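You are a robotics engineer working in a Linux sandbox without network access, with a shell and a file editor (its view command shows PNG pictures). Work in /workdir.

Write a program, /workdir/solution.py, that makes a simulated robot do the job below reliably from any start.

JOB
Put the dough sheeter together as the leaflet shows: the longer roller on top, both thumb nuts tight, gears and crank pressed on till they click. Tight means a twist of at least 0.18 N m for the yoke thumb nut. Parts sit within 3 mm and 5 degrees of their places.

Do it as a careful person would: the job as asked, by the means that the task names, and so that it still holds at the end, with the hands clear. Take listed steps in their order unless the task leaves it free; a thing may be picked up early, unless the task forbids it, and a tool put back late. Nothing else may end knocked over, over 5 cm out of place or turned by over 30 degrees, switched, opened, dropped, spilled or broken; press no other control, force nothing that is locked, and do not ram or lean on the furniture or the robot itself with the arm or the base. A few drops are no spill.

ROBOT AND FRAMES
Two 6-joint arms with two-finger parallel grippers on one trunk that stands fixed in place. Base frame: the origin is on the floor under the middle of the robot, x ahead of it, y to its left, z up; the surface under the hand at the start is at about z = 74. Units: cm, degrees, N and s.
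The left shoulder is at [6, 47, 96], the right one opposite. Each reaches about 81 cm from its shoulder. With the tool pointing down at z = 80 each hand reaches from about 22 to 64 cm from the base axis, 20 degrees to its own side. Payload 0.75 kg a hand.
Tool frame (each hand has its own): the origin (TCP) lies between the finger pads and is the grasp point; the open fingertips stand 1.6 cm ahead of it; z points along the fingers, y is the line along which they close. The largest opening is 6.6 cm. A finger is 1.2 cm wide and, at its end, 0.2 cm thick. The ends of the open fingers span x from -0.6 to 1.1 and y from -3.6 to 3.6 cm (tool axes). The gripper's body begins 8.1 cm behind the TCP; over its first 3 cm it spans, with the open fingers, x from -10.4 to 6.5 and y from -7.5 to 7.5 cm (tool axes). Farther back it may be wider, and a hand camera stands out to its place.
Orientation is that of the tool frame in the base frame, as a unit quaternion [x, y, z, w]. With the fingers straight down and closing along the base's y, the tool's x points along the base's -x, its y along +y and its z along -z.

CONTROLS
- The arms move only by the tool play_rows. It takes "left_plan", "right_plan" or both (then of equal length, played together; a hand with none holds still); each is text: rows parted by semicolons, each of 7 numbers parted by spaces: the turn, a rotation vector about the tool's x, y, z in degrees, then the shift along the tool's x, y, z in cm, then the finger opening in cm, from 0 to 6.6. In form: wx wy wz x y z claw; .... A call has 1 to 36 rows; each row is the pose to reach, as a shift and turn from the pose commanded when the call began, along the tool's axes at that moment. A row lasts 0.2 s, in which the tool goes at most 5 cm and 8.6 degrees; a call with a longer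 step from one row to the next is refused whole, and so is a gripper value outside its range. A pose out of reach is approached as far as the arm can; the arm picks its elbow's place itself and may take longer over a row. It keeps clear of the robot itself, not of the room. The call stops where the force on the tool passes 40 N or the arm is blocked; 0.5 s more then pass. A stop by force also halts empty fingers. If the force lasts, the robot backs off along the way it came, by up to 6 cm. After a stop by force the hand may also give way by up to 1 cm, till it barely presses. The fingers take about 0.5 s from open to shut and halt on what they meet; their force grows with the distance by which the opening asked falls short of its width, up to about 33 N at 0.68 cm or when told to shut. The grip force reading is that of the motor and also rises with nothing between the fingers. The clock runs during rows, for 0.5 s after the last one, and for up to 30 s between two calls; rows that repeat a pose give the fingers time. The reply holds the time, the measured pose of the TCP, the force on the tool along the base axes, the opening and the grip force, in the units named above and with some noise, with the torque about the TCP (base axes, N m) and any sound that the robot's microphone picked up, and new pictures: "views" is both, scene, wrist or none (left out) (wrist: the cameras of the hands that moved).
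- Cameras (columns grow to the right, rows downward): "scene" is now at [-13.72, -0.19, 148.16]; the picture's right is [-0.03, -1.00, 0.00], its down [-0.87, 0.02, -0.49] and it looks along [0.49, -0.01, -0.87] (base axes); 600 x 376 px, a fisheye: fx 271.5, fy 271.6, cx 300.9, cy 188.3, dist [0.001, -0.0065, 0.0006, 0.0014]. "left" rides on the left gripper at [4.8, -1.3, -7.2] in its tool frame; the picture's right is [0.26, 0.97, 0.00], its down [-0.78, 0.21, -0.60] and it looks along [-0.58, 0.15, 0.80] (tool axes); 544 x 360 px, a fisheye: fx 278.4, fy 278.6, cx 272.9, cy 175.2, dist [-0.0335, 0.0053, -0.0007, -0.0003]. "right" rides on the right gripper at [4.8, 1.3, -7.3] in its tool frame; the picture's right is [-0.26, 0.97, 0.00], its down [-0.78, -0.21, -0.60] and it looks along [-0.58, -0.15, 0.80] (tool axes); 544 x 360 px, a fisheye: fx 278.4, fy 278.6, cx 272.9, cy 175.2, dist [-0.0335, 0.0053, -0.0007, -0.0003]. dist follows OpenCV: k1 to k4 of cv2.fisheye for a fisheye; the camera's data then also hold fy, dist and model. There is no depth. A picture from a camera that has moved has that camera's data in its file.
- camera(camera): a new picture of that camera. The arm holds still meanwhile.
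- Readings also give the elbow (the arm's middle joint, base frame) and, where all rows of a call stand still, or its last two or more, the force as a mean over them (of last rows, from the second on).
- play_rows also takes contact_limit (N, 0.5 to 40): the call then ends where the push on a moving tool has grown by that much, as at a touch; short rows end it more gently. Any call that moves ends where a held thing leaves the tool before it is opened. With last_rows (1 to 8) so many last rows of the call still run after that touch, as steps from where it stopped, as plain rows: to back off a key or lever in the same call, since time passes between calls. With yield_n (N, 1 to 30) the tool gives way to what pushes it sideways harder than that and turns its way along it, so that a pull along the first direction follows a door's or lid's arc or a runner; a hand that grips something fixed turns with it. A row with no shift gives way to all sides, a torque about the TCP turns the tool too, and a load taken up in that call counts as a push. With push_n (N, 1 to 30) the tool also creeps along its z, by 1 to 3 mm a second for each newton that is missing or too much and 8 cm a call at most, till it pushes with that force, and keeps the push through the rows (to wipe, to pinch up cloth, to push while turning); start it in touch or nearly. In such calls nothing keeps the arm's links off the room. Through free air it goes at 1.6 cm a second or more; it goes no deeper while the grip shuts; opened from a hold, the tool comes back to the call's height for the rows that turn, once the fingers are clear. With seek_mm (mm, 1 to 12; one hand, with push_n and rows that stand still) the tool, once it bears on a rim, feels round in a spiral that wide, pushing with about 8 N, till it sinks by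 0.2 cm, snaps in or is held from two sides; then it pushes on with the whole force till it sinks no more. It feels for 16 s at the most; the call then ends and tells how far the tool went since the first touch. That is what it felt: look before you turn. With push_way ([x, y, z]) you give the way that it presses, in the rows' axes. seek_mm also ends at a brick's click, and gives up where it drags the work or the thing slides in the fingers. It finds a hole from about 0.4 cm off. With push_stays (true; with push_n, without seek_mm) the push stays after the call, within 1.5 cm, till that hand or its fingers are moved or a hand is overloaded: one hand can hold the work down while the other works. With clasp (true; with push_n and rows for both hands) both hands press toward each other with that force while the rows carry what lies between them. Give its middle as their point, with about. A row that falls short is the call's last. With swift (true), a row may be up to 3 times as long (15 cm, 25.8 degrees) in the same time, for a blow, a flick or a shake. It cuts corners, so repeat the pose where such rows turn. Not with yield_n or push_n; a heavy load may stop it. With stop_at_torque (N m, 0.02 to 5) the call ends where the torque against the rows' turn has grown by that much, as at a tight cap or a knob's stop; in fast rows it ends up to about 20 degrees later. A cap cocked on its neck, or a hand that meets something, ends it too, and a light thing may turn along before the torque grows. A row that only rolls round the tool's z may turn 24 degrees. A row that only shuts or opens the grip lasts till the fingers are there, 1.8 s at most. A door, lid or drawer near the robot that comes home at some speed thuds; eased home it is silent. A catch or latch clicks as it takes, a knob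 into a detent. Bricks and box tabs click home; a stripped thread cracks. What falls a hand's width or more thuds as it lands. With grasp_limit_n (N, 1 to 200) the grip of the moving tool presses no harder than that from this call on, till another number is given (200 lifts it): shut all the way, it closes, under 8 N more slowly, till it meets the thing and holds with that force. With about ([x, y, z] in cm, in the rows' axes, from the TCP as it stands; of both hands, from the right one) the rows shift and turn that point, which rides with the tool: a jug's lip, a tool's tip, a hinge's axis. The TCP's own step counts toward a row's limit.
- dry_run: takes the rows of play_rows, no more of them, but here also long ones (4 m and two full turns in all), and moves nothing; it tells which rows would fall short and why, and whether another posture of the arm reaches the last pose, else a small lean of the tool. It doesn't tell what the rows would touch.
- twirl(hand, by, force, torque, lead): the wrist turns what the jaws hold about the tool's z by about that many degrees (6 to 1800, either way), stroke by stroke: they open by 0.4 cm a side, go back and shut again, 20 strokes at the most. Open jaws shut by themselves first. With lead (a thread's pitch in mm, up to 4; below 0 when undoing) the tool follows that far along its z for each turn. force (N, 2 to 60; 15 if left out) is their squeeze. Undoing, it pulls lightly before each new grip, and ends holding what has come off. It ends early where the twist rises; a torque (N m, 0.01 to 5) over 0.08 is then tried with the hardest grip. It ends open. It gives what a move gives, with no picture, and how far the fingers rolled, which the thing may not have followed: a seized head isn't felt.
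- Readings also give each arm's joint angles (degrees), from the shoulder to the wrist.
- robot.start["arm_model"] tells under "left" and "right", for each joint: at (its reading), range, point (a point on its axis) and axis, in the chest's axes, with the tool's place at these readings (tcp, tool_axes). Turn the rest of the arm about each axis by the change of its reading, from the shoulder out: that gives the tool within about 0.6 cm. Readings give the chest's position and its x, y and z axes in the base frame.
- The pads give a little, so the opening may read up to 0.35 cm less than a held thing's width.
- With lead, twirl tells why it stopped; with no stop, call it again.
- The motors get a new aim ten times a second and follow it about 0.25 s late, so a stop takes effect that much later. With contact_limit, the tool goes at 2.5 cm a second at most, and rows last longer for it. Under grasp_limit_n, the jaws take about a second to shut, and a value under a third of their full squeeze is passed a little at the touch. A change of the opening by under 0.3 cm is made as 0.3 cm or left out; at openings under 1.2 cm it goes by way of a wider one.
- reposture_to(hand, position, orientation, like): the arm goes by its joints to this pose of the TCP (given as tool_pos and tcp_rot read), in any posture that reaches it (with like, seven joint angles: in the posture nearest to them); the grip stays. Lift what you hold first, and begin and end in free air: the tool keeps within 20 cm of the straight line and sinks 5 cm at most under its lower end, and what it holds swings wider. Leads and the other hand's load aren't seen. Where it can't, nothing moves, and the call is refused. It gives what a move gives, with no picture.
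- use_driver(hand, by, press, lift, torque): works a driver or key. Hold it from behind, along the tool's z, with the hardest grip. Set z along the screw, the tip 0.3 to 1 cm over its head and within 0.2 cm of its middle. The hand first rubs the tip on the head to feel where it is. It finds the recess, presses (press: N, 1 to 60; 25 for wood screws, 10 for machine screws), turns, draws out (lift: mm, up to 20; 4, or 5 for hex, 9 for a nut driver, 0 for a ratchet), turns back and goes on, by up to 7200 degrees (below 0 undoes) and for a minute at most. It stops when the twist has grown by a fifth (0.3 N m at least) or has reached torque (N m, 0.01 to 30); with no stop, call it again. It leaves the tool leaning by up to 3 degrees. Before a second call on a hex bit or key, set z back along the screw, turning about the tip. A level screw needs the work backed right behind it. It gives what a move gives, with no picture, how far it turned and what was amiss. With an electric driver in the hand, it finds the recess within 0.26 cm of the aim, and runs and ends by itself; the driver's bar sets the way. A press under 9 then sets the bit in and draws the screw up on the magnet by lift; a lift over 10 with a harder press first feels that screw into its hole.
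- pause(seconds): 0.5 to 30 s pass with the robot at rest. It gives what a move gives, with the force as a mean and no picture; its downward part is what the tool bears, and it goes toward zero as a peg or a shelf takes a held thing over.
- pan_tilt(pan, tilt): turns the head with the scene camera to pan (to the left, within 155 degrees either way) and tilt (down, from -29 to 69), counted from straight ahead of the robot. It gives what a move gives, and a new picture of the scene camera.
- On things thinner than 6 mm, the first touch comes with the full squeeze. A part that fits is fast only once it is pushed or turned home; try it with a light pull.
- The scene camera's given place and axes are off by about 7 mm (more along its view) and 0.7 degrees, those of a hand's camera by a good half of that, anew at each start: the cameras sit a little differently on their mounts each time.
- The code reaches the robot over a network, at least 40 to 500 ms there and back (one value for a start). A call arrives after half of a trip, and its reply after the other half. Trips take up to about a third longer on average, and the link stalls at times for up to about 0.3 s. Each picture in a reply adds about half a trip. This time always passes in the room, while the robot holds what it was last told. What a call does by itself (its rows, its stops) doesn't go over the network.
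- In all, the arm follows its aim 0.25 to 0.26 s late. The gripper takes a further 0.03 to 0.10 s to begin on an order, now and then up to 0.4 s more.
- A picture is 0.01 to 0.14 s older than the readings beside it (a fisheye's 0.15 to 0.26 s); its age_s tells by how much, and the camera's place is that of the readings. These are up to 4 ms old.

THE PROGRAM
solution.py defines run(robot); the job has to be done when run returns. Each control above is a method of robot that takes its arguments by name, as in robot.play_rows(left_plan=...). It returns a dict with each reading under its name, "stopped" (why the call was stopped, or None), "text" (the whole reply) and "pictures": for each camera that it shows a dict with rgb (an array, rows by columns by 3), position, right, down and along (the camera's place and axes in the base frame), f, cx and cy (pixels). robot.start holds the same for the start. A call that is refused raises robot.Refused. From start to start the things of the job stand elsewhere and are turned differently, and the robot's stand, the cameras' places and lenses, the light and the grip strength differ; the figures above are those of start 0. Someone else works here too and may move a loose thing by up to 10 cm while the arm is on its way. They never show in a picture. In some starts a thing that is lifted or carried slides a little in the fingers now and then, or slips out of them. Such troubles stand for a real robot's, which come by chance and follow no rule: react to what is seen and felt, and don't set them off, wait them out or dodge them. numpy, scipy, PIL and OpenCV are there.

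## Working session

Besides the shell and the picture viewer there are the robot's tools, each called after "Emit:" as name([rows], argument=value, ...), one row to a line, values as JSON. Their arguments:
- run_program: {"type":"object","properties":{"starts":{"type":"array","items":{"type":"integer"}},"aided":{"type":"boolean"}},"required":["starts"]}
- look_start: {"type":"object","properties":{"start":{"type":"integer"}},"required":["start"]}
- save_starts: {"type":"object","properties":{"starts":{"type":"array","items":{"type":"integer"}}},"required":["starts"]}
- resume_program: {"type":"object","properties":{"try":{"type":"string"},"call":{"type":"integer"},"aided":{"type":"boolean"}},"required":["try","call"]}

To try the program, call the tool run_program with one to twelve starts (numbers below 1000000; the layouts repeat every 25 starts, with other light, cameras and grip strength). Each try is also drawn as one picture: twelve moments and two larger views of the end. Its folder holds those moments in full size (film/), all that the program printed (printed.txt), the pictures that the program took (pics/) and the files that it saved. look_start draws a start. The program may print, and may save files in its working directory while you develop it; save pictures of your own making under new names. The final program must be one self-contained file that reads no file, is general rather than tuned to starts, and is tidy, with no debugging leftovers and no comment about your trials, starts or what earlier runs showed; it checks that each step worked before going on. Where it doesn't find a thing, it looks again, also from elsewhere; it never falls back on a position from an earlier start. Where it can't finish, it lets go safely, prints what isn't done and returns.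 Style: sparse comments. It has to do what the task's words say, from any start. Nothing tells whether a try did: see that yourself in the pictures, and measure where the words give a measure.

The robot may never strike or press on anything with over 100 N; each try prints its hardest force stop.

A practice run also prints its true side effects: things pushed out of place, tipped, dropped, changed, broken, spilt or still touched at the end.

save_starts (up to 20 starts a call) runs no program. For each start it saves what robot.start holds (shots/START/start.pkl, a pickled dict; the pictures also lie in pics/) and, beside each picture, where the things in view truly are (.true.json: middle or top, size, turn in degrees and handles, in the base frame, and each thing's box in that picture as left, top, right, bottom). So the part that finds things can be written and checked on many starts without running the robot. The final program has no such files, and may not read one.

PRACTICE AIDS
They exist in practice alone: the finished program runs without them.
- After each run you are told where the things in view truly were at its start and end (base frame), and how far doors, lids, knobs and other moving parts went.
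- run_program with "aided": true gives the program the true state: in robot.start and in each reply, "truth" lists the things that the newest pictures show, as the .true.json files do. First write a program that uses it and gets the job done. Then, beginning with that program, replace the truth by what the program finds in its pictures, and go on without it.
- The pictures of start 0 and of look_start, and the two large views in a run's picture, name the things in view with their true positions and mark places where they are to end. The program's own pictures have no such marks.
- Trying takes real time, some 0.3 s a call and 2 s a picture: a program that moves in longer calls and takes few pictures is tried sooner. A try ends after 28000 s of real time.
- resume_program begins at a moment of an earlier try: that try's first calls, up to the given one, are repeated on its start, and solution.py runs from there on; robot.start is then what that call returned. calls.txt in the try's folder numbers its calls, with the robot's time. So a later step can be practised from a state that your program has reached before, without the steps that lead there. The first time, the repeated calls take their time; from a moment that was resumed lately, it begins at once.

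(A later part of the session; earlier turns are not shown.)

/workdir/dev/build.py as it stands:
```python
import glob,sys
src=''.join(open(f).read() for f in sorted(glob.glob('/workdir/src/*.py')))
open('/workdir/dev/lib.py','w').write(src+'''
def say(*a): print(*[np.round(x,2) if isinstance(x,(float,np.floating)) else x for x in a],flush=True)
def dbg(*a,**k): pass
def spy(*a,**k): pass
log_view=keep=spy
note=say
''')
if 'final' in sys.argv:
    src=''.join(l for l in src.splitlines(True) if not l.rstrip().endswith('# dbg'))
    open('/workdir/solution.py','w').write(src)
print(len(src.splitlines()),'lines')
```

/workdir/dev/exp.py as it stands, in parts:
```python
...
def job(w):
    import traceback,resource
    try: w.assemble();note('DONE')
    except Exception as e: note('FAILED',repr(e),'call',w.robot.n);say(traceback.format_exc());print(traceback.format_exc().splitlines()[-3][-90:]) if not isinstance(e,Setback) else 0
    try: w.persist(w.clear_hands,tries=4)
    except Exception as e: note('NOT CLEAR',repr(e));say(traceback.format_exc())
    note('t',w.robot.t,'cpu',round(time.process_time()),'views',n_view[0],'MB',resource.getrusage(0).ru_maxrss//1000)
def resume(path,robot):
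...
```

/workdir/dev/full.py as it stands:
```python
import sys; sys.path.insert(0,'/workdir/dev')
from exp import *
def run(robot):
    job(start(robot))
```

```bash
cd /workdir; cat src/73_push.py src/80_handle.py
```

```text
# ---------------------------------------------------------------- pushing a part to where it can be gripped

@dataclass
class Push:
    """Tool poses above and behind a part, at the end of the push and off it; and where the part should come to lie."""
    gain: float = 0
    arm: Arm = None
    opening: float = 0
    stops: list = None
    pose: np.ndarray = None


class Pusher(Planner):
    """Chooses a push that takes a part out of the frame's shadow and nearer to an arm."""

    def __init__(self, place, part):
        super().__init__(place, part)
        self.itself = Obstacles([b.at(part.pose) for b in self.kind.bulk])
        self.outline = carry(part.pose, self.kind.outline)
        self.gyration = norm((self.outline - part.centre)[:, :2], axis=1).mean()

    def remoteness(self, poses):
        """How far the part would lie from the better arm, and more for what stands in that hand's way."""
        spots, choices = carry(poses, self.kind.shape.centre) * (X + Y) + TABLE * Z, []
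        for arm in self.place.arms:
            back = (arm.chain.base[:3, 3] - spots) * (X + Y)
            room = [self.standing.nearest(spots + 9 * Z + far * unit(back)) for far in (0, 9)]
            choices.append(np.interp(norm(back, axis=-1), [55, 74, 94], [0, 19, 59]) + np.maximum(0, 8 - np.array(room)).sum(0))
        return np.min(choices, 0)

    def outcomes(self, balls, radii, moves):
        """Where the part comes to lie when sets of balls move along the table, and what that gains."""
        poses, sound, solid = np.tile(self.part.pose, (len(moves), 1, 1)), np.ones(len(moves), bool), self.kind.solid
        for step, share in enumerate(np.linspace(0, 1, 81)):
            points = carry(inverse(poses), balls + share * moves[:, None])
            depths = radii - solid.nearest(points)
            point, depth = points[np.arange(len(moves)), depths.argmax(1)][:, None], np.maximum(depths.max(1), 0)
            ways = np.einsum('nij,nj->ni', poses[:, :3, :3], solid.nearest(point - 0.05 * np.eye(3)) - solid.nearest(point + 0.05 * np.eye(3)))
            sound &= (depth == 0) | (np.abs(ways[:, 2]) < 0.07)
            ways, centres = unit(ways * (X + Y) + 1e-9), carry(poses, self.kind.shape.centre)
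            levers = np.cross(carry(poses, point)[:, 0] - centres, ways)[:, 2] / self.gyration
            steps = depth / (1 + levers ** 2)
            poses = shift(centres + steps[:, None] * ways) @ spin(Z, np.degrees(steps * levers / self.gyration)) @ shift(-centres) @ poses
            if step % 20 == 19:
                sound &= self.standing.nearest(carry(poses, self.kind.outline[::20])).min(1) > 0.2
        sound &= self.place.cell_values(self.place.inland(3), carry(poses, self.kind.shape.centre))
        return poses, np.where(sound, self.remoteness(self.part.pose) - self.remoteness(poses), -1)

    def room(self, arm, body, tools, moves, least):
        """How freely the arm stands at both ends of pushes; only where that may pass least is it worked out fully."""
        q = arm.chain.joints(np.array([tools, shift(moves) @ tools]))
        room = np.minimum(0.5, (slack(q - arm.offsets).min(0) - 1) / 4)
        for end in (0, 1, None):
            i = room > least
            if i.any():
                gaps = self.itself.hand_gap(body, tools[i], 0.6) - 0.1 if end is None else self.obstacles.gap(arm.chain, body, q[end, i], 0.5)
                room[i] = np.minimum(room[i], gaps)
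        return room

    def candidates(self, arm, body, tip):
        """Free ways for a point of the tool to come down beside the part and push it. The hand's lean is bred to fit."""
        rng, n = self.place.rng, 3000
        ways = carry(spin(Z, rng.uniform(0, 360, n)), X)
        spots = self.outline[rng.integers(len(self.outline), size=n)] - rng.uniform(0.5, 2.5, (n, 1)) * ways
        spots[:, 2] = TABLE + rng.uniform(0.4, max(0.6 * np.ptp(self.outline[:, 2]), 0.7), n)
        moves = rng.uniform(2.5, 12, (n, 1)) * ways
        useful = (self.itself.nearest(spots) > 0.5) & (self.outcomes(spots[:, None], 0.5, moves)[1] > 0.5)
        spots, moves = spots[useful][:400], moves[useful][:400]
        n = len(spots)
        turns = spin(Z, rng.uniform(0, 360, n)) @ spin(Y, rng.uniform(95, 170, n)) @ spin(Z, rng.uniform(0, 360, n))
        room = np.full(n, -3.0)
        for spread in np.geomspace(35, 4, 20 * (n > 8)):
            parents = np.where(rng.random(n) < 0.5, np.arange(n), np.argsort(-room)[rng.integers(n // 8, size=n)])
            tried = twist(np.c_[np.zeros((n, 3)), rng.normal(0, spread, (n, 3))]) @ turns[parents]
            found = self.room(arm, body, shift(spots) @ tried @ shift(-tip), moves, room)
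            turns[found > room], room = tried[found > room], np.maximum(room, found)
        for T, move in zip((shift(spots) @ turns @ shift(-tip))[room > 0.15], moves[room > 0.15]):
            for up in (1, 4, 0):
                out = shift(3 * unit(up * Z - T[:3, 2]))
                stops = [out @ T, T, shift(move) @ T, out @ shift(move - 0.5 * unit(move)) @ T]
                legs = [glide(a, b, 0.8) for a, b in zip(stops, stops[1:])]
                q = arm.chain.joints(np.concatenate(legs))
                if (slack(q - arm.offsets).min() > 1 and self.itself.hand_gap(body, legs[0], 0.3).min() > 0.2
                        and self.obstacles.gap(arm.chain, body, q, 0.2).min() > 0.1):
                    yield stops
                    break

    def best(self, arm, body, tip, opening):
        """The push that gains most, also when it runs a little to either side."""
        best = Push()
        for stops in itertools.islice(self.candidates(arm, body, tip), 100):
            move, balls = (stops[2] - stops[1])[:3, 3], body.balls.reshape(-1, 4)
            balls = balls[carry(stops[1], balls[:, :3])[:, 2] < self.outline[:, 2].max() + 0.5]
            asides = np.outer([0, -0.35, 0.35], np.cross(Z, unit(move)))
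            poses, gains = self.outcomes(carry(stops[1], balls[:, :3]) + asides[:, None], balls[:, 3], np.tile(move, (3, 1)))
            if gains.mean() > best.gain:
                best = Push(gains.mean(), arm, opening, stops, poses[0])
        return best

    def by_finger(self):
        fingers = [(0.0, TIP)] + [(OPEN, TIP + side * OPEN / 2 * Y) for side in SIDES]
        return max((self.best(arm, hand_body(opening), tip, opening) for arm in self.place.arms for opening, tip in fingers),
                   key=lambda push: push.gain)

    def by_rake(self, arm, kind, grasp, width):
        outline = carry(grasp, kind.outline)
        return self.best(arm, Body(width, outline), outline[norm(outline - TIP, axis=1).argsort()[-20:]].mean(0), 0.0)


# ---------------------------------------------------------------- taking, laying down, putting in

class Handling(Survey):
    def widest(self, part, stance):
        """The widest opening, up to a generous one, with which the hand gets to the part."""
        obstacles, way, width = self.obstacles(but=[part]), glide(stance.clear, stance.tool, 1.0), float(stance.grip.widths)
        spares = [s for s in (2.4, 1.8, 1.2) if width + s <= OPEN]
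        return width + next((s for s in spares if obstacles.hand_gap(hand_body(round(width + s, 1)), way, 0.3).min() > 0.12), SPARE)

    def hover(self, part, stance):
        """Looks at a part from where its taking begins. Returns part and stance as they now are, if they still serve."""
        arm = stance.arm
        self.go(arm, arm.chain.joints(stance.clear), self.widest(part, stance))
        found = self.observe(arm.look(), arm, part)
        say('  hover', found and untwist(inverse(shift(part.centre)) @ found.pose @ inverse(part.pose) @ shift(part.centre)), found and found.clarity, len(self.parts))  # dbg
        if found is None or norm(found.centre - part.centre) > 0.8:
            return None
        poses = found.pose @ found.kind.turns
        pose = poses[norm(poses - stance.pose, axis=(1, 2)).argmin()]
        fresh = Planner(self, found).stance(arm, Site(pose[None], np.zeros(1)), stance.grip)
        if fresh.pose is None or norm((fresh.clear - stance.clear)[:3, 3]) > 2:
            return None
        return found, fresh

    def take(self, part, stance):
        arm, opening = stance.arm, self.widest(part, stance)
        if abs(opening - arm.opening) > 0.1:
            arm.grip(opening)
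        arm.way_out = stance.clear
        self.mishaps.append(stance.tool)
        arm.slide(stance.tool, pace=1.2, contact_limit=20)
        arm.settle(stance.tool, [0.15, 0.15, 0.1, 2, 2, 2], tries=3)
        say('  at part', err(arm, stance.tool), 'open', arm.opening)  # dbg
        if norm(carry(arm.tool, TIP) - carry(stance.tool, TIP)) > 0.5:
            raise Setback(f'the fingers did not get round the {part.kind.name}')
        if stance.grip.costs >= MAKESHIFT:
            arm.grip(0, force=6)
        arm.grip(0)
        say('  width', arm.width, 'of', stance.grip.widths, 'z', arm.tool[:3, 2], arm.reading('wrist_force'))  # dbg
        if arm.width < 0.15 or abs(arm.width + 0.1 - stance.grip.widths) > (0.45 if stance.grip.costs < MAKESHIFT else 1.3):
            arm.grip(opening)
            raise Setback(f'the {part.kind.name} is not gripped as meant')
        self.mishaps.pop()
        part.seat, part.clicked = None, False
        centring = shift(-carry(inverse(arm.tool) @ stance.tool, TIP)[1] * Y)
        part.grasp, self.held[arm], arm.load = centring @ inverse(arm.tool) @ part.pose, part, part.kind.weight
        if stance.grip.widths - arm.width > 0.55:
            part.grasp = part.kind.squeezed(part.grasp, arm.width)
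        if shoulder_torque(arm.chain.joints(np.array([stance.tool, stance.clear])), arm.load).max() > LIFT_LIMIT:
            self.heave(arm)
        else:
            arm.back_out(pace=1.5)
        self.check_hold(arm, arm.look())

    def heave(self, arm):
        """Lifts a load that lies too far out for the shoulder: the elbow raises it and the wrist draws it in."""
        obstacles, body = self.obstacles(), self.body(arm)
        bent = arm.q - min(11, arm.q[2] - 21) * np.eye(6)[2]
        raised = arm.chain.joints(shift((arm.chain.links(bent)[3] - arm.chain.links(arm.q)[3])[:3, 3]) @ arm.tool)
        q = raised + self.rng.uniform([0, 0, -4, -30, 0, -30], [0, 0, 25, 30, 75, 30], (600, 6))
        q = q[slack(q) > 2]
        costs = np.maximum(shoulder_torque(q, arm.load), LIFT_LIMIT - 0.4) + 0.002 * norm(q - raised, axis=1)
        path = next((way for way in (joint_line(raised, end) for end in q[costs.argsort()])
                     if obstacles.gap(arm.chain, body, way[::-1], 1.3).min() > 1.2), [raised])
        say('  heave', arm.q, raised, path[-1], shoulder_torque(np.array([arm.q, path[-1]]), arm.load))  # dbg
        arm.follow(np.vstack([joint_line(arm.q, raised), path]), pace=1.5, rest=2)
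        arm.way_out = None

    def check_hold(self, arm, view):
        """Whether the held part still sits in the fingers as it did; its grasp is brought up to date."""
        part, tips = self.held[arm], arm.tool @ shift(TIP)
        shape, expected, others = part.kind.shape, arm.tool @ part.grasp, self.scenery()
        log_view(self, view, arm, None, 'hold')  # dbg
        if arm.width < 0.15:
            raise Setback(f'the {part.kind.name} is not in the fingers')
        firm = fit_edges([view], shape, expected, [0.05, 0.03, 0.02, 0.3, 0.3, 0.6], tips, others, (4, 3, 2))
        moves = tips @ twist(lattice(np.arange(-0.8, 0.81, 0.1), [0], np.arange(-0.3, 1.01, 0.1), [0], np.arange(-42, 43, 6), [0])) @ inverse(tips)
        fits = []
        for guess in tips @ spin(Y, np.array([0, 60, -60, 120, -120, 180])) @ inverse(tips) @ expected:
            fits += [fit_edges([view], shape, T, [0.15, 0.04, 0.15, 1, 5, 1], tips, others, (4, 3, 2))
                     for T in [guess] + rank_moves(view, shape, guess, moves, others)]
            loose = max(fits, key=lambda fit: fit.quality)
            if max(firm.quality, loose.quality) > 0.45:
                break
        slid = loose.quality > 1.2 * firm.quality
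        for _ in range(3 * slid):
            loose = max(loose, fit_edges([view], shape, loose.pose, [0.3, 0.04, 0.3, 2, 5, 2], tips, others, (7, 4, 3, 2)),
                        key=lambda fit: fit.quality)
        say('  hold', 'SLID' if slid else '', untwist(inverse(tips) @ firm.pose @ inverse(expected) @ tips), 'q', firm.quality, '| loose', untwist(inverse(tips) @ loose.pose @ inverse(expected) @ tips), loose.quality)  # dbg
        part.pose, part.steady = (loose.pose, loose.quality > 0.52) if slid else (firm.pose, firm.quality > 0.35)
        part.grasp = inverse(arm.tool) @ part.pose
        dbg('hold', view, [(shape, part.pose)], carry(tips, np.zeros(3)), 120)  # dbg
        return part.steady and not slid

    def let_go(self, arm, opening):
        part = self.held.pop(arm)
        part.pose, arm.load = arm.tool @ part.grasp, 0.0
        arm.grip(opening)

    def lay(self, stance):
        arm = stance.arm
        part = self.held[arm]
        self.move(arm, arm.chain.joints(stance.clear))
        arm.way_out = stance.clear
        arm.slide(shift(0.4 * Z) @ stance.tool, pace=1.2)
        arm.slide(shift(-0.15 * Z) @ stance.tool, pace=0.3)
        say('  laid', stance.pose[:3, 3], err(arm, stance.tool), arm.reading('wrist_force'))  # dbg
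        self.let_go(arm, self.widest(part, stance) + 0.1)
        part.pose = shift((TABLE - part.kind.lowest(stance.pose)) * Z) @ stance.pose
        arm.back_out()
        self.observe(arm.look(), arm, part)

    def lay_aside(self):
        for arm, part in list(self.held.items()):
            self.lay(Planner(self, part).aside(arm))

    def give_up(self, arm):
        """Opens the hand. A part that was entering its seat is looked for there first, any other on the table."""
        part = self.held[arm]
        self.let_go(arm, arm.width + 0.6)
        if part.seat:
            part.pose = part.home
        else:
            self.forget(part)

    def recover(self):
        """After a setback: backs out into free air. A hand that stays caught lets go."""
        for arm in self.arms:
            for attempt in range(4):
                if arm in self.held and (arm.width < 0.15 or attempt == 2):
                    self.give_up(arm)
                if arm.way_out is None:
                    break
                try:
                    arm.back_out()
                except Setback:
                    arm.resume()
            arm.way_out = None
        for part in self.held.values():
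            part.seat = None

    def frame_near(self, view, seat):
        """The frame's pose as this picture has it, which makes up for what the calibration leaves."""
        about = self.frame @ shift(seat.short_by(seat.catches[0].distance)[:3, 3])
        others = [(part.kind.shape, part.pose) for part in self.parts if part.seat or part in self.held.values()]
        fit = fit_edges([view], self.frame_shape, self.frame, [0.1, 0.1, 0.03, 0.15, 0.15, 0.2], about, others, (4, 3, 2))
        say('  frame', untwist(inverse(about) @ fit.pose @ inverse(self.frame) @ about), 'q', fit.quality, fit.support)  # dbg
        return fit.pose if fit.quality > 0.45 else self.frame


class Approach:
    """A held part on its way into a seat. Distances count back from the seat, twists are in the frame's axes."""

    def __init__(self, arm, part, stance, frame, nominal):
        self.arm, self.part, self.seat, self.frame = arm, part, stance.site.seat, frame
        planned, centre = inverse(nominal) @ stance.pose, part.kind.shape.centre
        self.short = (carry(self.seat.pose, centre) - carry(planned, centre)) @ self.seat.way
        self.home = shift(self.short * self.seat.way) @ planned
        self.origin = self.seat.pose[:3, 3]

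    def tool(self, distance, sway=np.zeros(6)):
        return (self.frame @ shift(self.origin - distance * self.seat.way) @ twist(sway) @ shift(-self.origin)
                @ self.home @ inverse(self.part.grasp))

    @property
    def offset(self):
        """How the part stands off its seat, as a twist."""
        return untwist(shift(-self.origin) @ inverse(self.frame) @ self.arm.tool @ self.part.grasp @ inverse(self.home) @ shift(self.origin))

    @property
    def left(self):
        return -self.offset[:3] @ self.seat.way

    def line_up(self, catch):
        along, before = np.abs(self.seat.way), self.tool(catch.distance + 0.4, catch.lean + np.zeros(6))
        self.arm.slide(before, pace=1.2)
        self.arm.settle(before, np.r_[0.08 + 0.17 * along, 1 - 0.2 * along], self.frame[:3, :3],
                        carry(self.part.grasp @ inverse(self.home), self.origin), tries=3)
        say('  lined up', self.offset)  # dbg

    def snags(self, catch):
        say('  feel', catch.distance, 'left', self.left, self.offset, self.arm.reading('wrist_force'))  # dbg
        return self.left > catch.distance - catch.sink

    def feel_past(self, catch):
        """Presses on. A part that snags is swayed, then drawn back and offered anew a little to one side.

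        On a shaft's end it may skid sideways; it then starts farther back, so that the skid takes it over the shaft.
        """
        turn = np.radians(np.arange(0, 361, 30))
        circle, skid = np.c_[np.cos(turn), np.sin(turn), np.sin(2 * turn)] @ catch.sways, np.zeros(6)
        for aside in [np.zeros(6), *0.17 * circle[[6, 0, 3, 9]]]:
            lean = catch.lean + aside - skid
            if aside.any() or self.left > catch.distance + 0.8:
                self.arm.slide(self.tool(catch.distance + 0.3, lean), pace=0.8, rest=int(aside.any()))
            self.arm.slide(self.tool(catch.distance - catch.press, lean), pace=0.35)
            drift = (self.offset - lean)[:3] * (self.seat.way == 0)
            lean[:3] -= np.clip(drift, -0.3, 0.3)
            for radius in (0.1, 0.18, 0.26)[:2 if aside.any() else 3]:
                if norm(drift) < 0.55 and self.snags(catch):
                    self.arm.follow(self.arm.chain.joints(self.tool(catch.distance - catch.press, lean + radius * circle)), pace=0.14)
            if not self.snags(catch):
                return
            if norm(drift) > 1 and not self.seat.snaps:
                break
            skid[:3] = 0.2 * unit(drift + 1e-9) * (self.seat.snaps and norm(drift) > 0.55)
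        raise Setback(f'the {self.seat.name} does not go in')

    def lower(self):
        """Takes the part down to its seat, or to where it is dropped from."""
        goal = self.short if self.short > 0.1 else -0.25
        for more in (0, 0.4):
            self.arm.slide(self.tool(goal - more), pace=0.7)
            if self.left < self.short + 0.35:
                return
        raise Setback(f'the {self.seat.name} does not go down')

    def press_home(self):
        """Pushes straight and ever harder until the part snaps on."""
        arm, way, trim = self.arm, self.frame[:3, :3] @ self.seat.way, np.zeros(3)
        arm.sounds.clear()
        arm.slide(self.tool(0.05), pace=0.5)
        for force in (9, 16, 21, 25, 29, 33, 37):
            if arm.heard('snap', 'click'):
                break
            felt = arm.push(force * way + trim, carry(self.frame, self.origin))
            say('  press', force, felt, self.offset, arm.sounds)  # dbg
            trim += np.clip(0.5 * (force * way - felt), -2, 2)
        arm.play([arm.slack_aim()])
        self.part.clicked = arm.heard('snap', 'click')
        if not self.part.clicked:
            raise Setback(f'the {self.seat.name} did not click')


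def err(arm, goal, pt=TIP): return np.r_[carry(arm.tool, pt) - carry(goal, pt), untwist(arm.tool @ inverse(goal))[3:]]  # dbg
```

```bash
cd /workdir; cat src/81_rake.py src/85_job.py src/83_check.py
```

```text
# ---------------------------------------------------------------- raking out a part

AWKWARD = 42
RAKE = Grips(grip_poses([0, -3, 0.3], -X, -Z, np.array([-48])), 1.8, 0)[0]


class Raking(Handling):
    def occupant(self, seat):
        return next((part for part in self.standing() if part.seat is seat), None)

    def effort(self, part):
        """The cost of fetching a part, once the seats before its own are filled."""
        empty = [seat for seat in self.seats if not self.occupant(seat)]
        turn = [seat.kind for seat in empty].index(part.kind)
        return Planner(self, part, empty[:turn]).fetch(empty[turn])[0]

    def latest(self, part, within):
        """What is now known of a loose part."""
        near = [other for other in self.loose(part.kind) if norm(other.centre - part.centre) < within]
        return min(near, key=lambda other: norm(other.centre - part.centre), default=None)

    def trace(self, part):
        """The same, after a look round if the part has been lost from sight."""
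        if not (self.latest(part, 3) or self.look_for([part.kind], 3)):
            self.lay_aside()
            self.look_for([part.kind], 12)
        return self.latest(part, 12)

    def yokes_besides(self, part):
        return [yoke for yoke in self.loose(self.kinds['yoke']) if norm(yoke.centre - part.centre) > 1]

    def pass_over(self, yoke, arm):
        """Lays a yoke where an arm can take it by one end."""
        planner, start = Planner(self, yoke), table_site(yoke.kind, yoke.pose)
        sites = (site for site in planner.relay_sites(60) if planner.stance(arm, site, RAKE).cost < 6)
        relays, grips = planner.relay_sites(12), yoke.kind.grips + planner.makeshift_grips(12000)
        plans = [planner.search([start, *relays, site], grips) for site in itertools.islice(sites, 12)]
        _, first, second = min(plans, key=lambda plan: plan[0], default=(0, None, None))
        ready = first and self.hover(yoke, first)
        if ready:
            self.take(*ready)
            stance = Planner(self, ready[0]).stance(first.arm, second.site, ready[0].grip(first.arm.width))
            self.lay_aside() if stance.pose is None else self.lay(stance)

    def take_rake(self, arm, part):
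        """Ends with a yoke other than the part in that hand, held by one end."""
        self.lay_aside()
        for attempt in range(8):
            self.look_for([self.kinds['yoke']], 6)
            choices = sorted(((Planner(self, yoke).stance(arm, table_site(yoke.kind, yoke.pose), RAKE), yoke)
                              for yoke in self.yokes_besides(part)), key=lambda choice: choice[0].cost)
            if choices and choices[0][0].cost > 15:
                self.pass_over(choices[attempt % len(choices)][1], arm)
            elif choices:
                ready = self.hover(*choices[0][::-1])
                if ready:
                    return self.take(*ready)
        raise Setback('no yoke could be taken for a rake')

    def next_push(self, part):
        """With the rake in hand if that still helps, else with a yoke in the better hand, else with a finger."""
        pusher, yoke = Pusher(self, part), self.kinds['yoke']
        for arm, rake in self.held.items():
            push = pusher.by_rake(arm, yoke, rake.grasp, arm.width)
            if push.gain > 1:
                return push, False
        if self.held or self.yokes_besides(part):
            pushes = [pusher.by_rake(arm, yoke, inverse(RAKE.tools), 1.8) for arm in self.arms if arm not in self.held]
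            return max(pushes, key=lambda push: push.gain), True
        return pusher.by_finger(), False

    def sweep(self, part, push):
        """Makes the push. Returns the part as it is found afterwards."""
        arm, (above, behind, end, off) = push.arm, push.stops
        self.go(arm, arm.chain.joints(above), push.opening)
        view = arm.look()
        ready = arm not in self.held or self.check_hold(arm, view)
        self.observe(view, arm)
        if not (ready and self.latest(part, 0.5)):
            return self.trace(part)
        part, arm.way_out = self.latest(part, 0.5), above
        arm.slide(behind, pace=0.8, contact_limit=20)
        arm.settle(behind, [0.2, 0.2, 0.12, 1, 1, 1], tries=2)
        say('  behind', err(arm, behind), arm.reading('wrist_force'))  # dbg
        part.pose = push.pose
        self.forget(part)
        arm.slide(end, pace=0.5, contact_limit=20)
        say('  pushed', err(arm, end), arm.reading('wrist_force'))  # dbg
        arm.way_out = off
        arm.back_out()
        view = arm.look()
        if arm in self.held:
            self.check_hold(arm, view)
        self.observe(view, arm)
        return self.trace(part)

    def helps(self, part, push):
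        """Whether a push gains something without making the part harder to grip."""
        if push.gain < 0.3:
            return False
        before, pose, part.pose = self.effort(part), part.pose, push.pose
        after, part.pose = self.effort(part), pose
        note('  efforts', before, after)  # dbg
        return before > 2 * AWKWARD or after < before + 2

    def rake_out(self, part):
        """Pushes a part out of a spot where it is hard to grip. Tells whether it has set about that."""
        begun = False
        for _ in range(10):
            push, needs_rake = self.next_push(part)
            note('  push', part.kind.name, part.centre, push.gain, needs_rake, push.arm and (push.arm.hand, (push.stops[2] - push.stops[1])[:2, 3], carry(push.pose, part.kind.shape.centre)), 'call', self.robot.n)  # dbg
            if not self.helps(part, push):
                break
            begun = True
            if needs_rake:
                self.take_rake(push.arm, part)
            part = self.trace(part) if needs_rake else self.sweep(part, push)
            if part is None or (not needs_rake and self.effort(part) < AWKWARD - 6):
                break
        self.lay_aside()
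        return begun

    def gather(self):
        """Rakes out the parts that are hard to grip, while there still is a yoke to do it with."""
        self.lay_aside()
        for limit in (AWKWARD, 2 * AWKWARD, 2 * AWKWARD):
            self.look_for(self.kinds.values(), 10)
            awkward = [part for part in self.loose() if part.kind.name != 'roller rest' and self.effort(part) > limit]
            if not awkward:
                return
            for part in filter(None, map(self.trace, awkward)):
                self.rake_out(part)


# ---------------------------------------------------------------- the job

class Assembly(Checking):
    def pick_up(self, seat):
        """Ends with a part for the seat in a hand."""
        for _ in range(8):
            self.look_for(self.kinds.values(), min(self.patience, 6))
            self.patience = 6 * self.complete()
            if not any(part.certain for part in self.loose(seat.kind)):
                self.look_for([seat.kind], 15)
            plans = [(Planner(self, part).fetch(seat), part) for part in self.loose(seat.kind) if part.certain]
            if not plans:
                self.doubt = self.top.astype(float)
                raise Setback(f'no {seat.kind.name} was found')
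            plans.sort(key=lambda plan: plan[0][0])
            # A yoke that lies awkwardly goes first, while the other can still serve as a rake.
            (cost, first, _), part = plans[-1 if seat.kind.name == 'yoke' and plans[-1][0][0] > 2 * RELAY_COST else 0]
            if part.kind.colour != 'steel' and min(cost, 80) > AWKWARD + 10 * self.raked.count(seat):
                self.raked.append(seat)
                if self.rake_out(part):
                    continue
            if first is None:
                raise Setback(f'the {seat.kind.name} cannot be reached')
            say(seat.name, 'cost', cost, first.arm.hand, 'direct' if _.site.seat else 'relay', part.centre, 't', self.robot.t, 'call', self.robot.n)  # dbg
            ready = self.hover(part, first)
            if ready:
                return self.take(*ready)
            if not any(norm(other.centre - part.centre) > 0.8 for other in self.loose(seat.kind)):
                self.mishaps.append(first.tool)
        raise Setback(f'no {seat.kind.name} could be taken up')

    def bring(self, seat):
        """Ends with a part for the seat in a hand, just before the seat."""
        if any(part.kind is not seat.kind for part in self.held.values()):
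            self.lay_aside()
        for _ in range(8):
            if not self.held:
                self.pick_up(seat)
            (arm, part), = self.held.items()
            stance = Planner(self, part).onward(arm, seat)
            if not stance.site.seat:
                self.lay(stance)
                continue
            self.move(arm, arm.chain.joints(stance.clear), rest=2)
            view = arm.look()
            if self.check_hold(arm, view):
                return Approach(arm, part, stance, self.frame_near(view, seat), self.frame)
        raise Setback(f'the {seat.name} could not be brought to the frame')

    def put_in(self, approach):
        arm, part, seat = approach.arm, approach.part, approach.seat
        say('  short', approach.short, 'z', arm.tool[:3, 2], arm.hand)  # dbg
        part.seat, part.home = seat, shift(seat.thread * Z) @ self.frame @ approach.home
        arm.way_out = approach.tool(seat.depth + 2)
        self.mishaps.append(approach.tool(approach.short))
        approach.line_up(seat.catches[0])
        for catch in seat.catches:
            approach.feel_past(catch)
        if seat.snaps:
            approach.press_home()
        elif not seat.thread:
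            approach.lower()
        say('  down', approach.left, approach.offset, arm.reading('wrist_force'))  # dbg
        self.mishaps.pop()
        self.let_go(arm, arm.width + 0.6)
        part.pose = part.home
        if abs(arm.tool[:3, 1] @ self.frame[:3, :3] @ seat.way) > 0.15:
            arm.way_out = arm.way_out @ shift(-2.5 * Z)
            arm.slide(arm.tool @ shift(-2.5 * Z))
        arm.back_out()
        if not self.seated(part, arm):
            raise Setback(f'the {seat.name} is not down in its seat')

    def tighten(self, nut):
        home = self.frame @ nut.seat.pose
        turning = Turning(*best_stroke(self, nut, home))
        arm, above = turning.arm, shift(3 * Z) @ turning.tools[0]
        say('tighten', arm.hand, above[:3, 2], turning.angles[-1])  # dbg
        self.go(arm, arm.chain.joints(above), NUT_OPENING)
        pose = self.read_seat(arm.look(), arm, nut)
        height, most = self.shortfall(nut.seat, nut.pose if pose is None else pose), 0
        arm.way_out = above
        for _ in range(int(8 + 12 * 360 / turning.angles[-1])):
            turned, resisted = turning.run_down(height)
            height -= PITCH * turned / 360
            nut.pose = shift(max(height, 0) * Z) @ home
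            if height < (0.3 if resisted else -0.25):
                most = max(most, turning.twist_home())
            if most > TIGHT or height < -0.45:
                break
        arm.back_out()
        if most > TIGHT:
            nut.pose = home
        down, name = self.seated(nut, arm, thread=0), nut.seat.name
        if down and most < 0.15:
            nut.pose = home @ flips(1.2)[1]
            self.take_back(nut)
            raise Setback(f'the {name} spins freely and has to be turned over')
        if not (down and most > TIGHT):
            raise Setback(f'the {name} is not tight on its yoke')

    def fit(self, seat):
        if seat.name == 'red gear':
            mate = self.occupant(self.seats[self.seats.index(seat) - 1])
            phase = untwist(inverse(self.frame @ mate.seat.pose) @ mate.pose)[5]
            seat.turns = spin(Z, 18 - phase) @ turns_about(Z, 36)
        part = self.occupant(seat)
        if part and not self.seated(part):
            self.take_back(part)
        if not self.occupant(seat):
            self.put_in(self.bring(seat))
        if seat.thread:
            self.tighten(self.occupant(seat))

    def persist(self, step, *arguments, tries=7):
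        """Repeats a step until it has worked."""
        for left in reversed(range(tries)):
            try:
                self.recover()
                return step(*arguments)
            except (Setback, self.robot.Refused) as setback:
                note('SETBACK', *[a.name for a in arguments], str(setback).split(';')[0][-70:], 'call', self.robot.n)  # dbg
                if not left:
                    raise Setback(str(setback)) from None

    def assemble(self):
        if self.calibration is None:
            self.persist(self.set_up, tries=3)
        for seat in self.seats:
            if seat not in self.done:
                keep(self, f's{self.seats.index(seat)}')  # dbg
                if seat.name == 'left yoke':
                    with contextlib.suppress(Setback):
                        self.persist(self.gather, tries=3)
                self.persist(self.fit, seat)
                self.done.append(seat)

    def clear_hands(self):
        """Lays down what a hand still holds, and draws both arms back."""
        self.lay_aside()
        for arm in self.arms:
            self.park(arm)


def run(robot):
    job = Assembly(robot)
    try:
        job.assemble()
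        print('The dough sheeter is put together.')
    except Setback as setback:
        print(f'Stopped, since {setback}. Not done:', ', '.join(seat.name for seat in job.seats if seat not in job.done))
    try:
        job.persist(job.clear_hands, tries=4)
    except Setback as setback:
        print(f'The hands are not clear: {setback}.')


# ---------------------------------------------------------------- checking a seat

class Checking(Raking):
    def colour_of(self, view, arm, part, others):
        """How much of what the picture should show of a part has its colour."""
        glance = self.glance(view, arm)
        if glance is None:
            return 0
        pixels = np.argwhere(glance.silhouette(part.kind.painted, part.pose))[:, ::-1]
        pixels = pixels[view.inside(pixels)][::len(pixels) // 300 + 1]
        if not len(pixels):
            return 0
        reach = norm(part.centre - view.eye) + np.linspace(-1, 1, 100) * part.kind.shape.radius
        points = view.eye + view.rays(pixels)[:, None] * reach[:, None]
        inside = part.kind.solid.nearest(carry(inverse(part.pose), points)) < 0
        shown = inside.any(1) & ~view.hidden(points[np.arange(len(points)), inside.argmax(1)], others)
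        return view.lookup(glance.shares[part.kind.colour], pixels[shown]).sum() / (shown.sum() + 5)

    def read_seat(self, view, arm, part):
        """The pose of a part in its seat, or on the way into it, if the picture plainly shows it there."""
        seat, shape = part.seat, part.kind.shape
        log_view(self, view, arm, part, 'seated')  # dbg
        tweak = self.frame_near(view, seat) @ inverse(self.frame)
        others = [(other, tweak @ T) for other, T in self.scenery([part])]
        axes = tweak @ self.frame @ shift(seat.pose[:3, 3])
        along = np.abs(seat.way)
        swings = turns_about(Z, 30) if seat.kind.name == 'crank' else [EYE]
        steps = lattice(np.arange(-0.75, seat.depth + 0.3, 0.15), np.arange(-16, 17, 4) if seat.snaps else [0])
        moves = axes @ twist(np.c_[-steps[:, :1] * seat.way, steps[:, 1:] * along]) @ inverse(axes)
        spread = np.r_[0.04 + 0.16 * along, 0.7 + 4 * seat.snaps * along]
        guesses = [T for swing in swings
                   for T in rank_moves(view, shape, tweak @ part.home @ swing, moves, others, keep=max(3 // len(swings), 1))]
        fits = [fit_edges([view], shape, T, spread, axes, others, (4, 3, 2)) for T in [tweak @ part.pose, *guesses]]
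        fit = max(fits, key=lambda fit: fit.quality + 0.08 * (fit is fits[0]))
        colour = self.colour_of(view, arm, Part(part.kind, fit.pose), others)
        say('  seated', fit.quality, fit.support, colour, 'short', self.shortfall(seat, inverse(tweak) @ fit.pose))  # dbg
        if fit.support > 25 and (fit.quality > 0.66 or fit.quality + colour ** 2 / 2 > 0.8):
            return inverse(tweak) @ fit.pose
        return None

    def shortfall(self, seat, pose):
        middle = seat.kind.shape.centre * (Z if seat.snaps else 1)
        return (carry(seat.pose, middle) - carry(inverse(self.frame) @ pose, middle)) @ seat.way

    def view_seat(self, part):
        """Brings a camera to where it sees much of a seated part, from the side. Returns the arm."""
        shape, others, fingers, choices = part.kind.shape, self.scenery([part]), fingers_shape(OPEN), []
        for arm in self.arms:
            for q in self.viewpoints(arm, np.tile(part.centre, (1500, 1)), (16, 26), lowest=15)[:25]:
                tool = arm.chain.tool(q)
                view = arm.lens.copy(tool @ arm.mount, None)
                view.screens = [(fingers, tool)]
                *_, rate, weights = view.edges(shape, part.pose, others)
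                choices.append((np.abs(rate @ self.frame[:3, :3] @ part.seat.way) @ weights / (15 + travel(arm.q, q)), arm, q))
        if not choices:
            raise Setback(f'the {part.seat.name} cannot be looked at')
        _, arm, q = max(choices, key=lambda choice: choice[0])
        self.go(arm, q, OPEN)
        return arm

    def seated(self, part, arm=None, thread=1):
        """Looks whether a part is down in its seat, a nut but for its thread. One that is not there at all is lost."""
        seat, stuck = part.seat, []
        for look in range(5):
            arm = arm if arm and not look else self.view_seat(part)
            pose = self.read_seat(arm.look(), arm, part)
            if pose is None:
                continue
            if part.clicked or (self.shortfall(seat, pose) < 0.38 + thread * seat.thread and not seat.snaps):
                part.pose = part.pose @ spin(Z, seat.snaps * untwist(inverse(part.pose) @ pose)[5])
                return True
            stuck.append(pose)
            if len(stuck) == 2:
                part.pose = pose
                return False
        if part.clicked:
            return True
        self.forget(part)
        raise Setback(f'the {seat.name} is not in its seat')

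    def take_back(self, part):
        """Draws a stuck part out again."""
        seat, planner, turns = part.seat, Planner(self, part), part.kind.turns
        out = -(seat.depth + 3 - self.shortfall(seat, part.pose)) * self.frame[:3, :3] @ seat.way
        site = Site(part.pose @ turns, np.zeros(len(turns)), seat, np.tile(out, (len(turns), 1)))
        stance = planner.search([site, *planner.relay_sites(80), seat_site(seat, self.frame)], part.kind.grips)[1]
        if stance is None:
            raise Setback(f'the {seat.name} is stuck out of reach')
        self.go(stance.arm, stance.arm.chain.joints(stance.clear), self.widest(part, stance))
        self.take(part, stance)
```

```bash
cd /workdir; python dev/build.py; grep -n "checkpoint" runs/048_start124/log.txt | tail -3; grep -n "checkpoint" runs/048_start118/log.txt | tail -8; cat > solution.py <<'E'
import sys; sys.path.insert(0,'/workdir/dev')
from exp import *
def run(robot):
    w=resume('048_start124/ck_s9.pkl',robot); w.mishaps=[]; job(w)
E
```

```text
2954 lines
166:== checkpoint s7 after call 206
191:== checkpoint s8 after call 228
263:== checkpoint s9 after call 323
217:== checkpoint s7 after call 269
251:== checkpoint s8 after call 302
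286:== checkpoint s9 after call 350
311:== checkpoint s10 after call 369
379:== checkpoint s11 after call 513
427:== checkpoint s12 after call 611
450:== checkpoint s13 after call 630
477:== checkpoint s14 after call 651
```

Emit:
resume_program(try="048_start124", call=323)

```text
start 124: the program ran to its end; ended at 1685 s after 316 calls; force stops 0; side effects: none; picture: runs/049_start124/film.png
truly, at the start (base frame, cm): brass bottom bearing middle [51.2, 20.5, 74.7], turned 91.0 degrees; brass bottom bearing middle [21.7, 49.6, 74.7], turned -90.0 degrees; white middle bearing middle [32.4, 38.8, 75.9], turned 110.0 degrees; white middle bearing middle [27.7, 30.2, 75.9], turned 18.0 degrees; black top bearing middle [28.0, 14.7, 75.7], turned 57.0 degrees; black top bearing middle [23.7, 38.0, 75.7], turned 33.0 degrees; lower sheeter roller middle [46.8, 42.1, 76.6], turned 20.0 degrees; upper sheeter roller middle [54.3, 44.0, 76.6], turned -160.0 degrees; green sheeter yoke middle [51.5, -18.4, 74.5], turned 117.0 degrees; yoke thumb nut middle [36.4, -7.5, 74.6], turned -53.0 degrees; yoke thumb nut middle [48.1, -9.3, 74.6], turned 23.0 degrees; white sheeter gear middle [35.2, -16.8, 75.1], turned 66.0 degrees; red sheeter gear middle [26.0, -4.1, 75.1], turned 81.0 degrees; sheeter crank middle [43.2, -31.6, 75.0], turned -115.0 degrees; dough sheeter leaflet middle [74.3, 2.2, 87.3], turned -99.0 degrees
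truly, at the end (base frame, cm): brass bottom bearing middle [40.0, 2.5, 80.9], turned -90.0 degrees; white middle bearing middle [40.0, 2.5, 83.5], turned -90.0 degrees; black top bearing middle [40.0, 17.4, 87.0], turned 90.0 degrees; black top bearing middle [40.0, 2.6, 87.0], turned -90.0 degrees; lower sheeter roller middle [40.0, 9.1, 81.6], turned -180.0 degrees; upper sheeter roller middle [40.0, 8.3, 85.3], turned -180.0 degrees; green sheeter yoke middle [40.1, 17.3, 89.3], turned 91.0 degrees; green sheeter yoke middle [40.0, 2.6, 89.3], turned 90.0 degrees; yoke thumb nut middle [37.3, 17.4, 90.4], turned 40.0 degrees; yoke thumb nut middle [37.3, 2.6, 90.4], turned 59.0 degrees; white sheeter gear middle [40.0, 0.2, 81.6], turned 0.0 degrees; red sheeter gear middle [40.0, 0.2, 85.3], turned -180.0 degrees; sheeter crank middle [40.1, -3.9, 82.3], turned 1.0 degrees; roller rest middle [50.5, 44.4, 74.7], turned -71.0 degrees
SETBACK right thumb nut the fingers did not get round the thumb nut call 456
DONE
t 1684.5 cpu 21 views 32 MB 176
```

```bash
cd /workdir; sed -n 1,70p runs/049_start124/log.txt | cut -c1-220; cat > solution.py <<'E'
import sys; sys.path.insert(0,'/workdir/dev')
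from exp import *
def run(robot):
    w=resume('048_start118/ck_s8.pkl',robot); w.mishaps=[]; job(w)
E
```

```text
== checkpoint s9 after call 323
right yoke cost 16.0 left relay [25.4 33.  74.9] t 0 call 323
  [view 1 table]
  hover [ 0.01  0.07  0.   -0.04  0.03 -0.1 ] 12.13 16
  at part [ 0.12  0.05  0.09  0.1   0.2  -0.09] open 3.4
  width 0.97 of 1.0 z [-0.26 -0.02 -0.97] [3.8 0.8 8.7]
  [view 2 hold]
  hold  [ 0.02 -0.02  0.01 -0.2  -0.18  0.17] q 0.67 | loose [-0.03  0.01  0.15 -0.13 -2.13  0.41] 0.7
  laid [29.54 37.96 76.48] [-0.17  0.01 -0.2   0.09  0.34 -0.14] [-0.8  0.4  0.1]
  [view 3 table]
right yoke cost 0.26 left direct [30.07 38.23 74.5 ] t 914.3 call 337
  [view 4 table]
  hover [-0.02 -0.06  0.01  0.03 -0.01  0.43] 13.75 16
  at part [ 0.04  0.03 -0.04  0.14 -0.11  0.12] open 4.2
  width 1.72 of 1.8 z [-0.13  0.23 -0.97] [ 2.  -1.6  6.8]
  [view 5 hold]
  hold  [-0.01 -0.03  0.01 -0.24  0.04 -0.14] q 0.69 | loose [-0.03  0.    0.06 -1.99 -0.27 -0.68] 0.7
  [view 6 hold]
  hold  [-0.01  0.    0.01  0.05 -0.   -0.1 ] q 0.67 | loose [-0.01  0.01  0.06  0.71 -1.11  0.33] 0.67
  frame [-0.09  0.07  0.    0.03 -0.01 -0.22] q 0.67 150.81
  short -0.0 z [ 0.26 -0.   -0.97] left
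  lined up [-0.02  0.05  2.54  0.15 -0.03  0.12]
  feel 2.2 left 1.54 [ 0.05 -0.05  1.54  0.27  0.05  0.07] [-0.1 -0.5  1.1]
  feel 2.2 left 1.54 [ 0.05 -0.05  1.54  0.27  0.05  0.07] [-0.1 -0.5  1.1]
  feel 2.2 left 1.54 [ 0.05 -0.05  1.54  0.27  0.05  0.07] [-0.1 -0.5  1.1]
  feel 2.2 left 1.54 [ 0.05 -0.05  1.54  0.27  0.05  0.07] [-0.1 -0.5  1.1]
  feel 1.0 left 0.38 [-0.   -0.06  0.38 -0.19  0.08 -0.06] [ 0.7 -1.2  0.7]
  feel 1.0 left 0.38 [-0.   -0.06  0.38 -0.19  0.08 -0.06] [ 0.7 -1.2  0.7]
  feel 1.0 left 0.38 [-0.   -0.06  0.38 -0.19  0.08 -0.06] [ 0.7 -1.2  0.7]
  feel 1.0 left 0.38 [-0.   -0.06  0.38 -0.19  0.08 -0.06] [ 0.7 -1.2  0.7]
  down 0.02 [ 0.02 -0.05  0.02 -0.3  -0.24  0.07] [ 0.5 -1.3  6.7]
  [view 7 seated]
  frame [-0.08  0.05  0.02  0.08  0.01 -0.21] q 0.67 153.68
  seated 0.69 101.51 0.92 short 0.15
== checkpoint s10 after call 354
left thumb nut cost 1.3 left direct [36.02 -7.39 74.6 ] t 950.8 call 354
  [view 8 table]
  hover [  0.03  -0.03   0.    -0.01  -0.02 -11.21] 13.26 16
  at part [-0.11 -0.01 -0.01  0.42 -0.14  0.26] open 4.9
  width 2.49 of 2.5 z [ 0.5  -0.   -0.86] [-0.6  2.   1.3]
  [view 9 hold]
  hold  [-0.01 -0.01 -0.   -0.02 -0.    0.06] q 0.71 | loose [-0.01 -0.01  0.   -0.12  0.01  0.07] 0.7
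  [view 10 hold]
  hold  [-0.    0.   -0.   -0.02 -0.12  0.04] q 0.71 | loose [-0.    0.   -0.01 -0.09 -0.52  0.04] 0.71
  frame [ 0.04  0.09  0.    0.01 -0.04  0.01] q 0.7 20.47
  short -0.0 z [-0.    0.5  -0.86] left
  lined up [ 0.07 -0.02  1.44  0.06  0.12  0.13]
  feel 1.2 left 0.65 [-0.01 -0.04  0.65  0.21  0.12  0.31] [ 1.4 -2.8 11.2]
  feel 1.2 left 0.65 [-0.01 -0.04  0.65  0.21  0.12  0.31] [ 1.4 -2.8 11.2]
  feel 1.2 left 0.65 [-0.01 -0.04  0.65  0.21  0.12  0.31] [ 1.4 -2.8 11.2]
  feel 1.2 left 0.65 [-0.01 -0.04  0.65  0.21  0.12  0.31] [ 1.4 -2.8 11.2]
  down 0.65 [-0.01 -0.04  0.65  0.21  0.12  0.31] [ 1.4 -2.8 11.2]
  [view 11 seated]
  frame [ 0.06  0.1   0.    0.02 -0.02  0.02] q 0.76 14.35
  seated 0.74 69.27 0.57 short 0.68
tighten left [-0.  0. -1.] 320
  [view 12 seated]
  frame [ 0.05  0.07  0.   -0.    0.05 -0.03] q 0.75 49.99
  seated 0.68 61.5 0.84 short 0.69
  at [ 0.08  0.    0.02 -0.04  0.04  0.23]
  turned 320.0 2.46 [-0.03 -0.13  0.01] [ 3.3 -3.  -5.5] [ 0.08  0.04 -0.11] 1005.4
  at [-0.07 -0.08 -0.04 -0.11  0.07  0.26]
  turned 319.55 2.4 [0.25 0.08 0.  ] [ 3.4 -2.7 -1.1] [-0.03  0.05 -0.19] 1032.6
  at [-0.06 -0.03 -0.02  0.02 -0.03  0.04]
  turned 319.79 2.4 [ 0.32 -0.02  0.  ] [ 4.2 -2.  -1.2] [ 0.03  0.05 -0.11] 1058.7
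  at [-0.15 -0.06 -0.01 -0.06  0.14 -0.29]
   the left arm stopped: stopped in row 17 (left hand): the torque grew by the amount asked; the commanded pose is now the measured one
  turned 84.18 2.42 [-0.21 -0.21  0.  ] [-1.   0.7 -0.5] [-0.01  0.04 -0.01] 1075.5
  at [ 0.01 -0.06  0.03  0.07 -0.01  0.39]
  turned 319.23 2.4 [0.03 0.14 0.03] [ 3.5 -2.6 -6.1] [ 0.04  0.03 -0.01] 1096.9
```

Emit:
resume_program(try="048_start118", call=302)

```text
start 118: the program ran to its end; ended at 1772 s after 408 calls; force stops 0; side effects: none; picture: runs/050_start118/film.png
truly, at the start (base frame, cm): brass bottom bearing middle [48.0, 31.5, 74.7], turned -74.0 degrees; brass bottom bearing middle [38.9, -5.6, 74.7], turned -67.0 degrees; white middle bearing middle [36.8, 6.1, 75.9], turned 37.0 degrees; white middle bearing middle [47.4, 6.1, 75.9], turned -66.0 degrees; black top bearing middle [38.5, 26.4, 75.7], turned 96.0 degrees; black top bearing middle [61.3, 3.2, 75.7], turned -46.0 degrees; lower sheeter roller middle [53.6, 18.8, 76.6], turned -1.0 degrees; upper sheeter roller middle [61.3, 17.9, 76.6], turned 179.0 degrees; green sheeter yoke middle [55.6, -32.4, 74.5], turned 173.0 degrees; green sheeter yoke middle [42.4, -42.7, 74.5], turned 122.0 degrees; yoke thumb nut middle [45.0, -34.3, 74.6], turned -36.0 degrees; yoke thumb nut middle [73.1, -38.7, 74.6], turned 62.0 degrees; white sheeter gear middle [37.1, -22.4, 75.1], turned -120.0 degrees; red sheeter gear middle [37.8, -35.7, 75.1], turned 94.0 degrees
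truly, at the end (base frame, cm): brass bottom bearing middle [50.0, -2.5, 80.9], turned -90.0 degrees; white middle bearing middle [50.0, -2.5, 83.5], turned -90.0 degrees; white middle bearing middle [50.0, -17.4, 83.5], turned -90.0 degrees; black top bearing middle [50.0, -2.5, 87.0], turned -90.0 degrees; black top bearing middle [50.0, -17.4, 87.0], turned -90.0 degrees; lower sheeter roller middle [50.0, -11.0, 81.6], turned 0.0 degrees; upper sheeter roller middle [50.0, -11.7, 85.3], turned 0.0 degrees; green sheeter yoke middle [50.1, -2.5, 89.3], turned 89.0 degrees; green sheeter yoke middle [50.0, -17.4, 89.3], turned 90.0 degrees; yoke thumb nut middle [47.3, -2.6, 90.4], turned -107.0 degrees; yoke thumb nut middle [47.3, -17.4, 90.4], turned 131.0 degrees; white sheeter gear middle [50.1, -19.8, 81.5], turned -180.0 degrees; red sheeter gear middle [50.0, -19.8, 85.3], turned 0.0 degrees; sheeter crank middle [48.6, -23.9, 82.7], turned 180.0 degrees
  push crank [ 64.56 -12.05  75.01] 8.94 True ('right', array([-1.69, -8.69]), array([ 62.89, -19.37,  75.01])) call 302
  efforts inf 43.61
  push crank [ 64.56 -12.05  75.01] 6.77 False ('right', array([-0.39, -7.65]), array([ 63.84, -17.92,  75.01])) call 308
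  efforts inf 43.07
  push crank [ 64.56 -12.05  75.01] 10.73 False ('right', array([-3.9, -9.6]), array([ 62.43, -20.79,  75.01])) call 311
  efforts inf 37.68
SETBACK crank  stopped: stopped in row 33 (right hand): the held thing left the tool call 669
DONE
t 1772.4 cpu 68 views 47 MB 185
```

```bash
cd /workdir; cp dev/full.py solution.py
```

```text
(no output)
```

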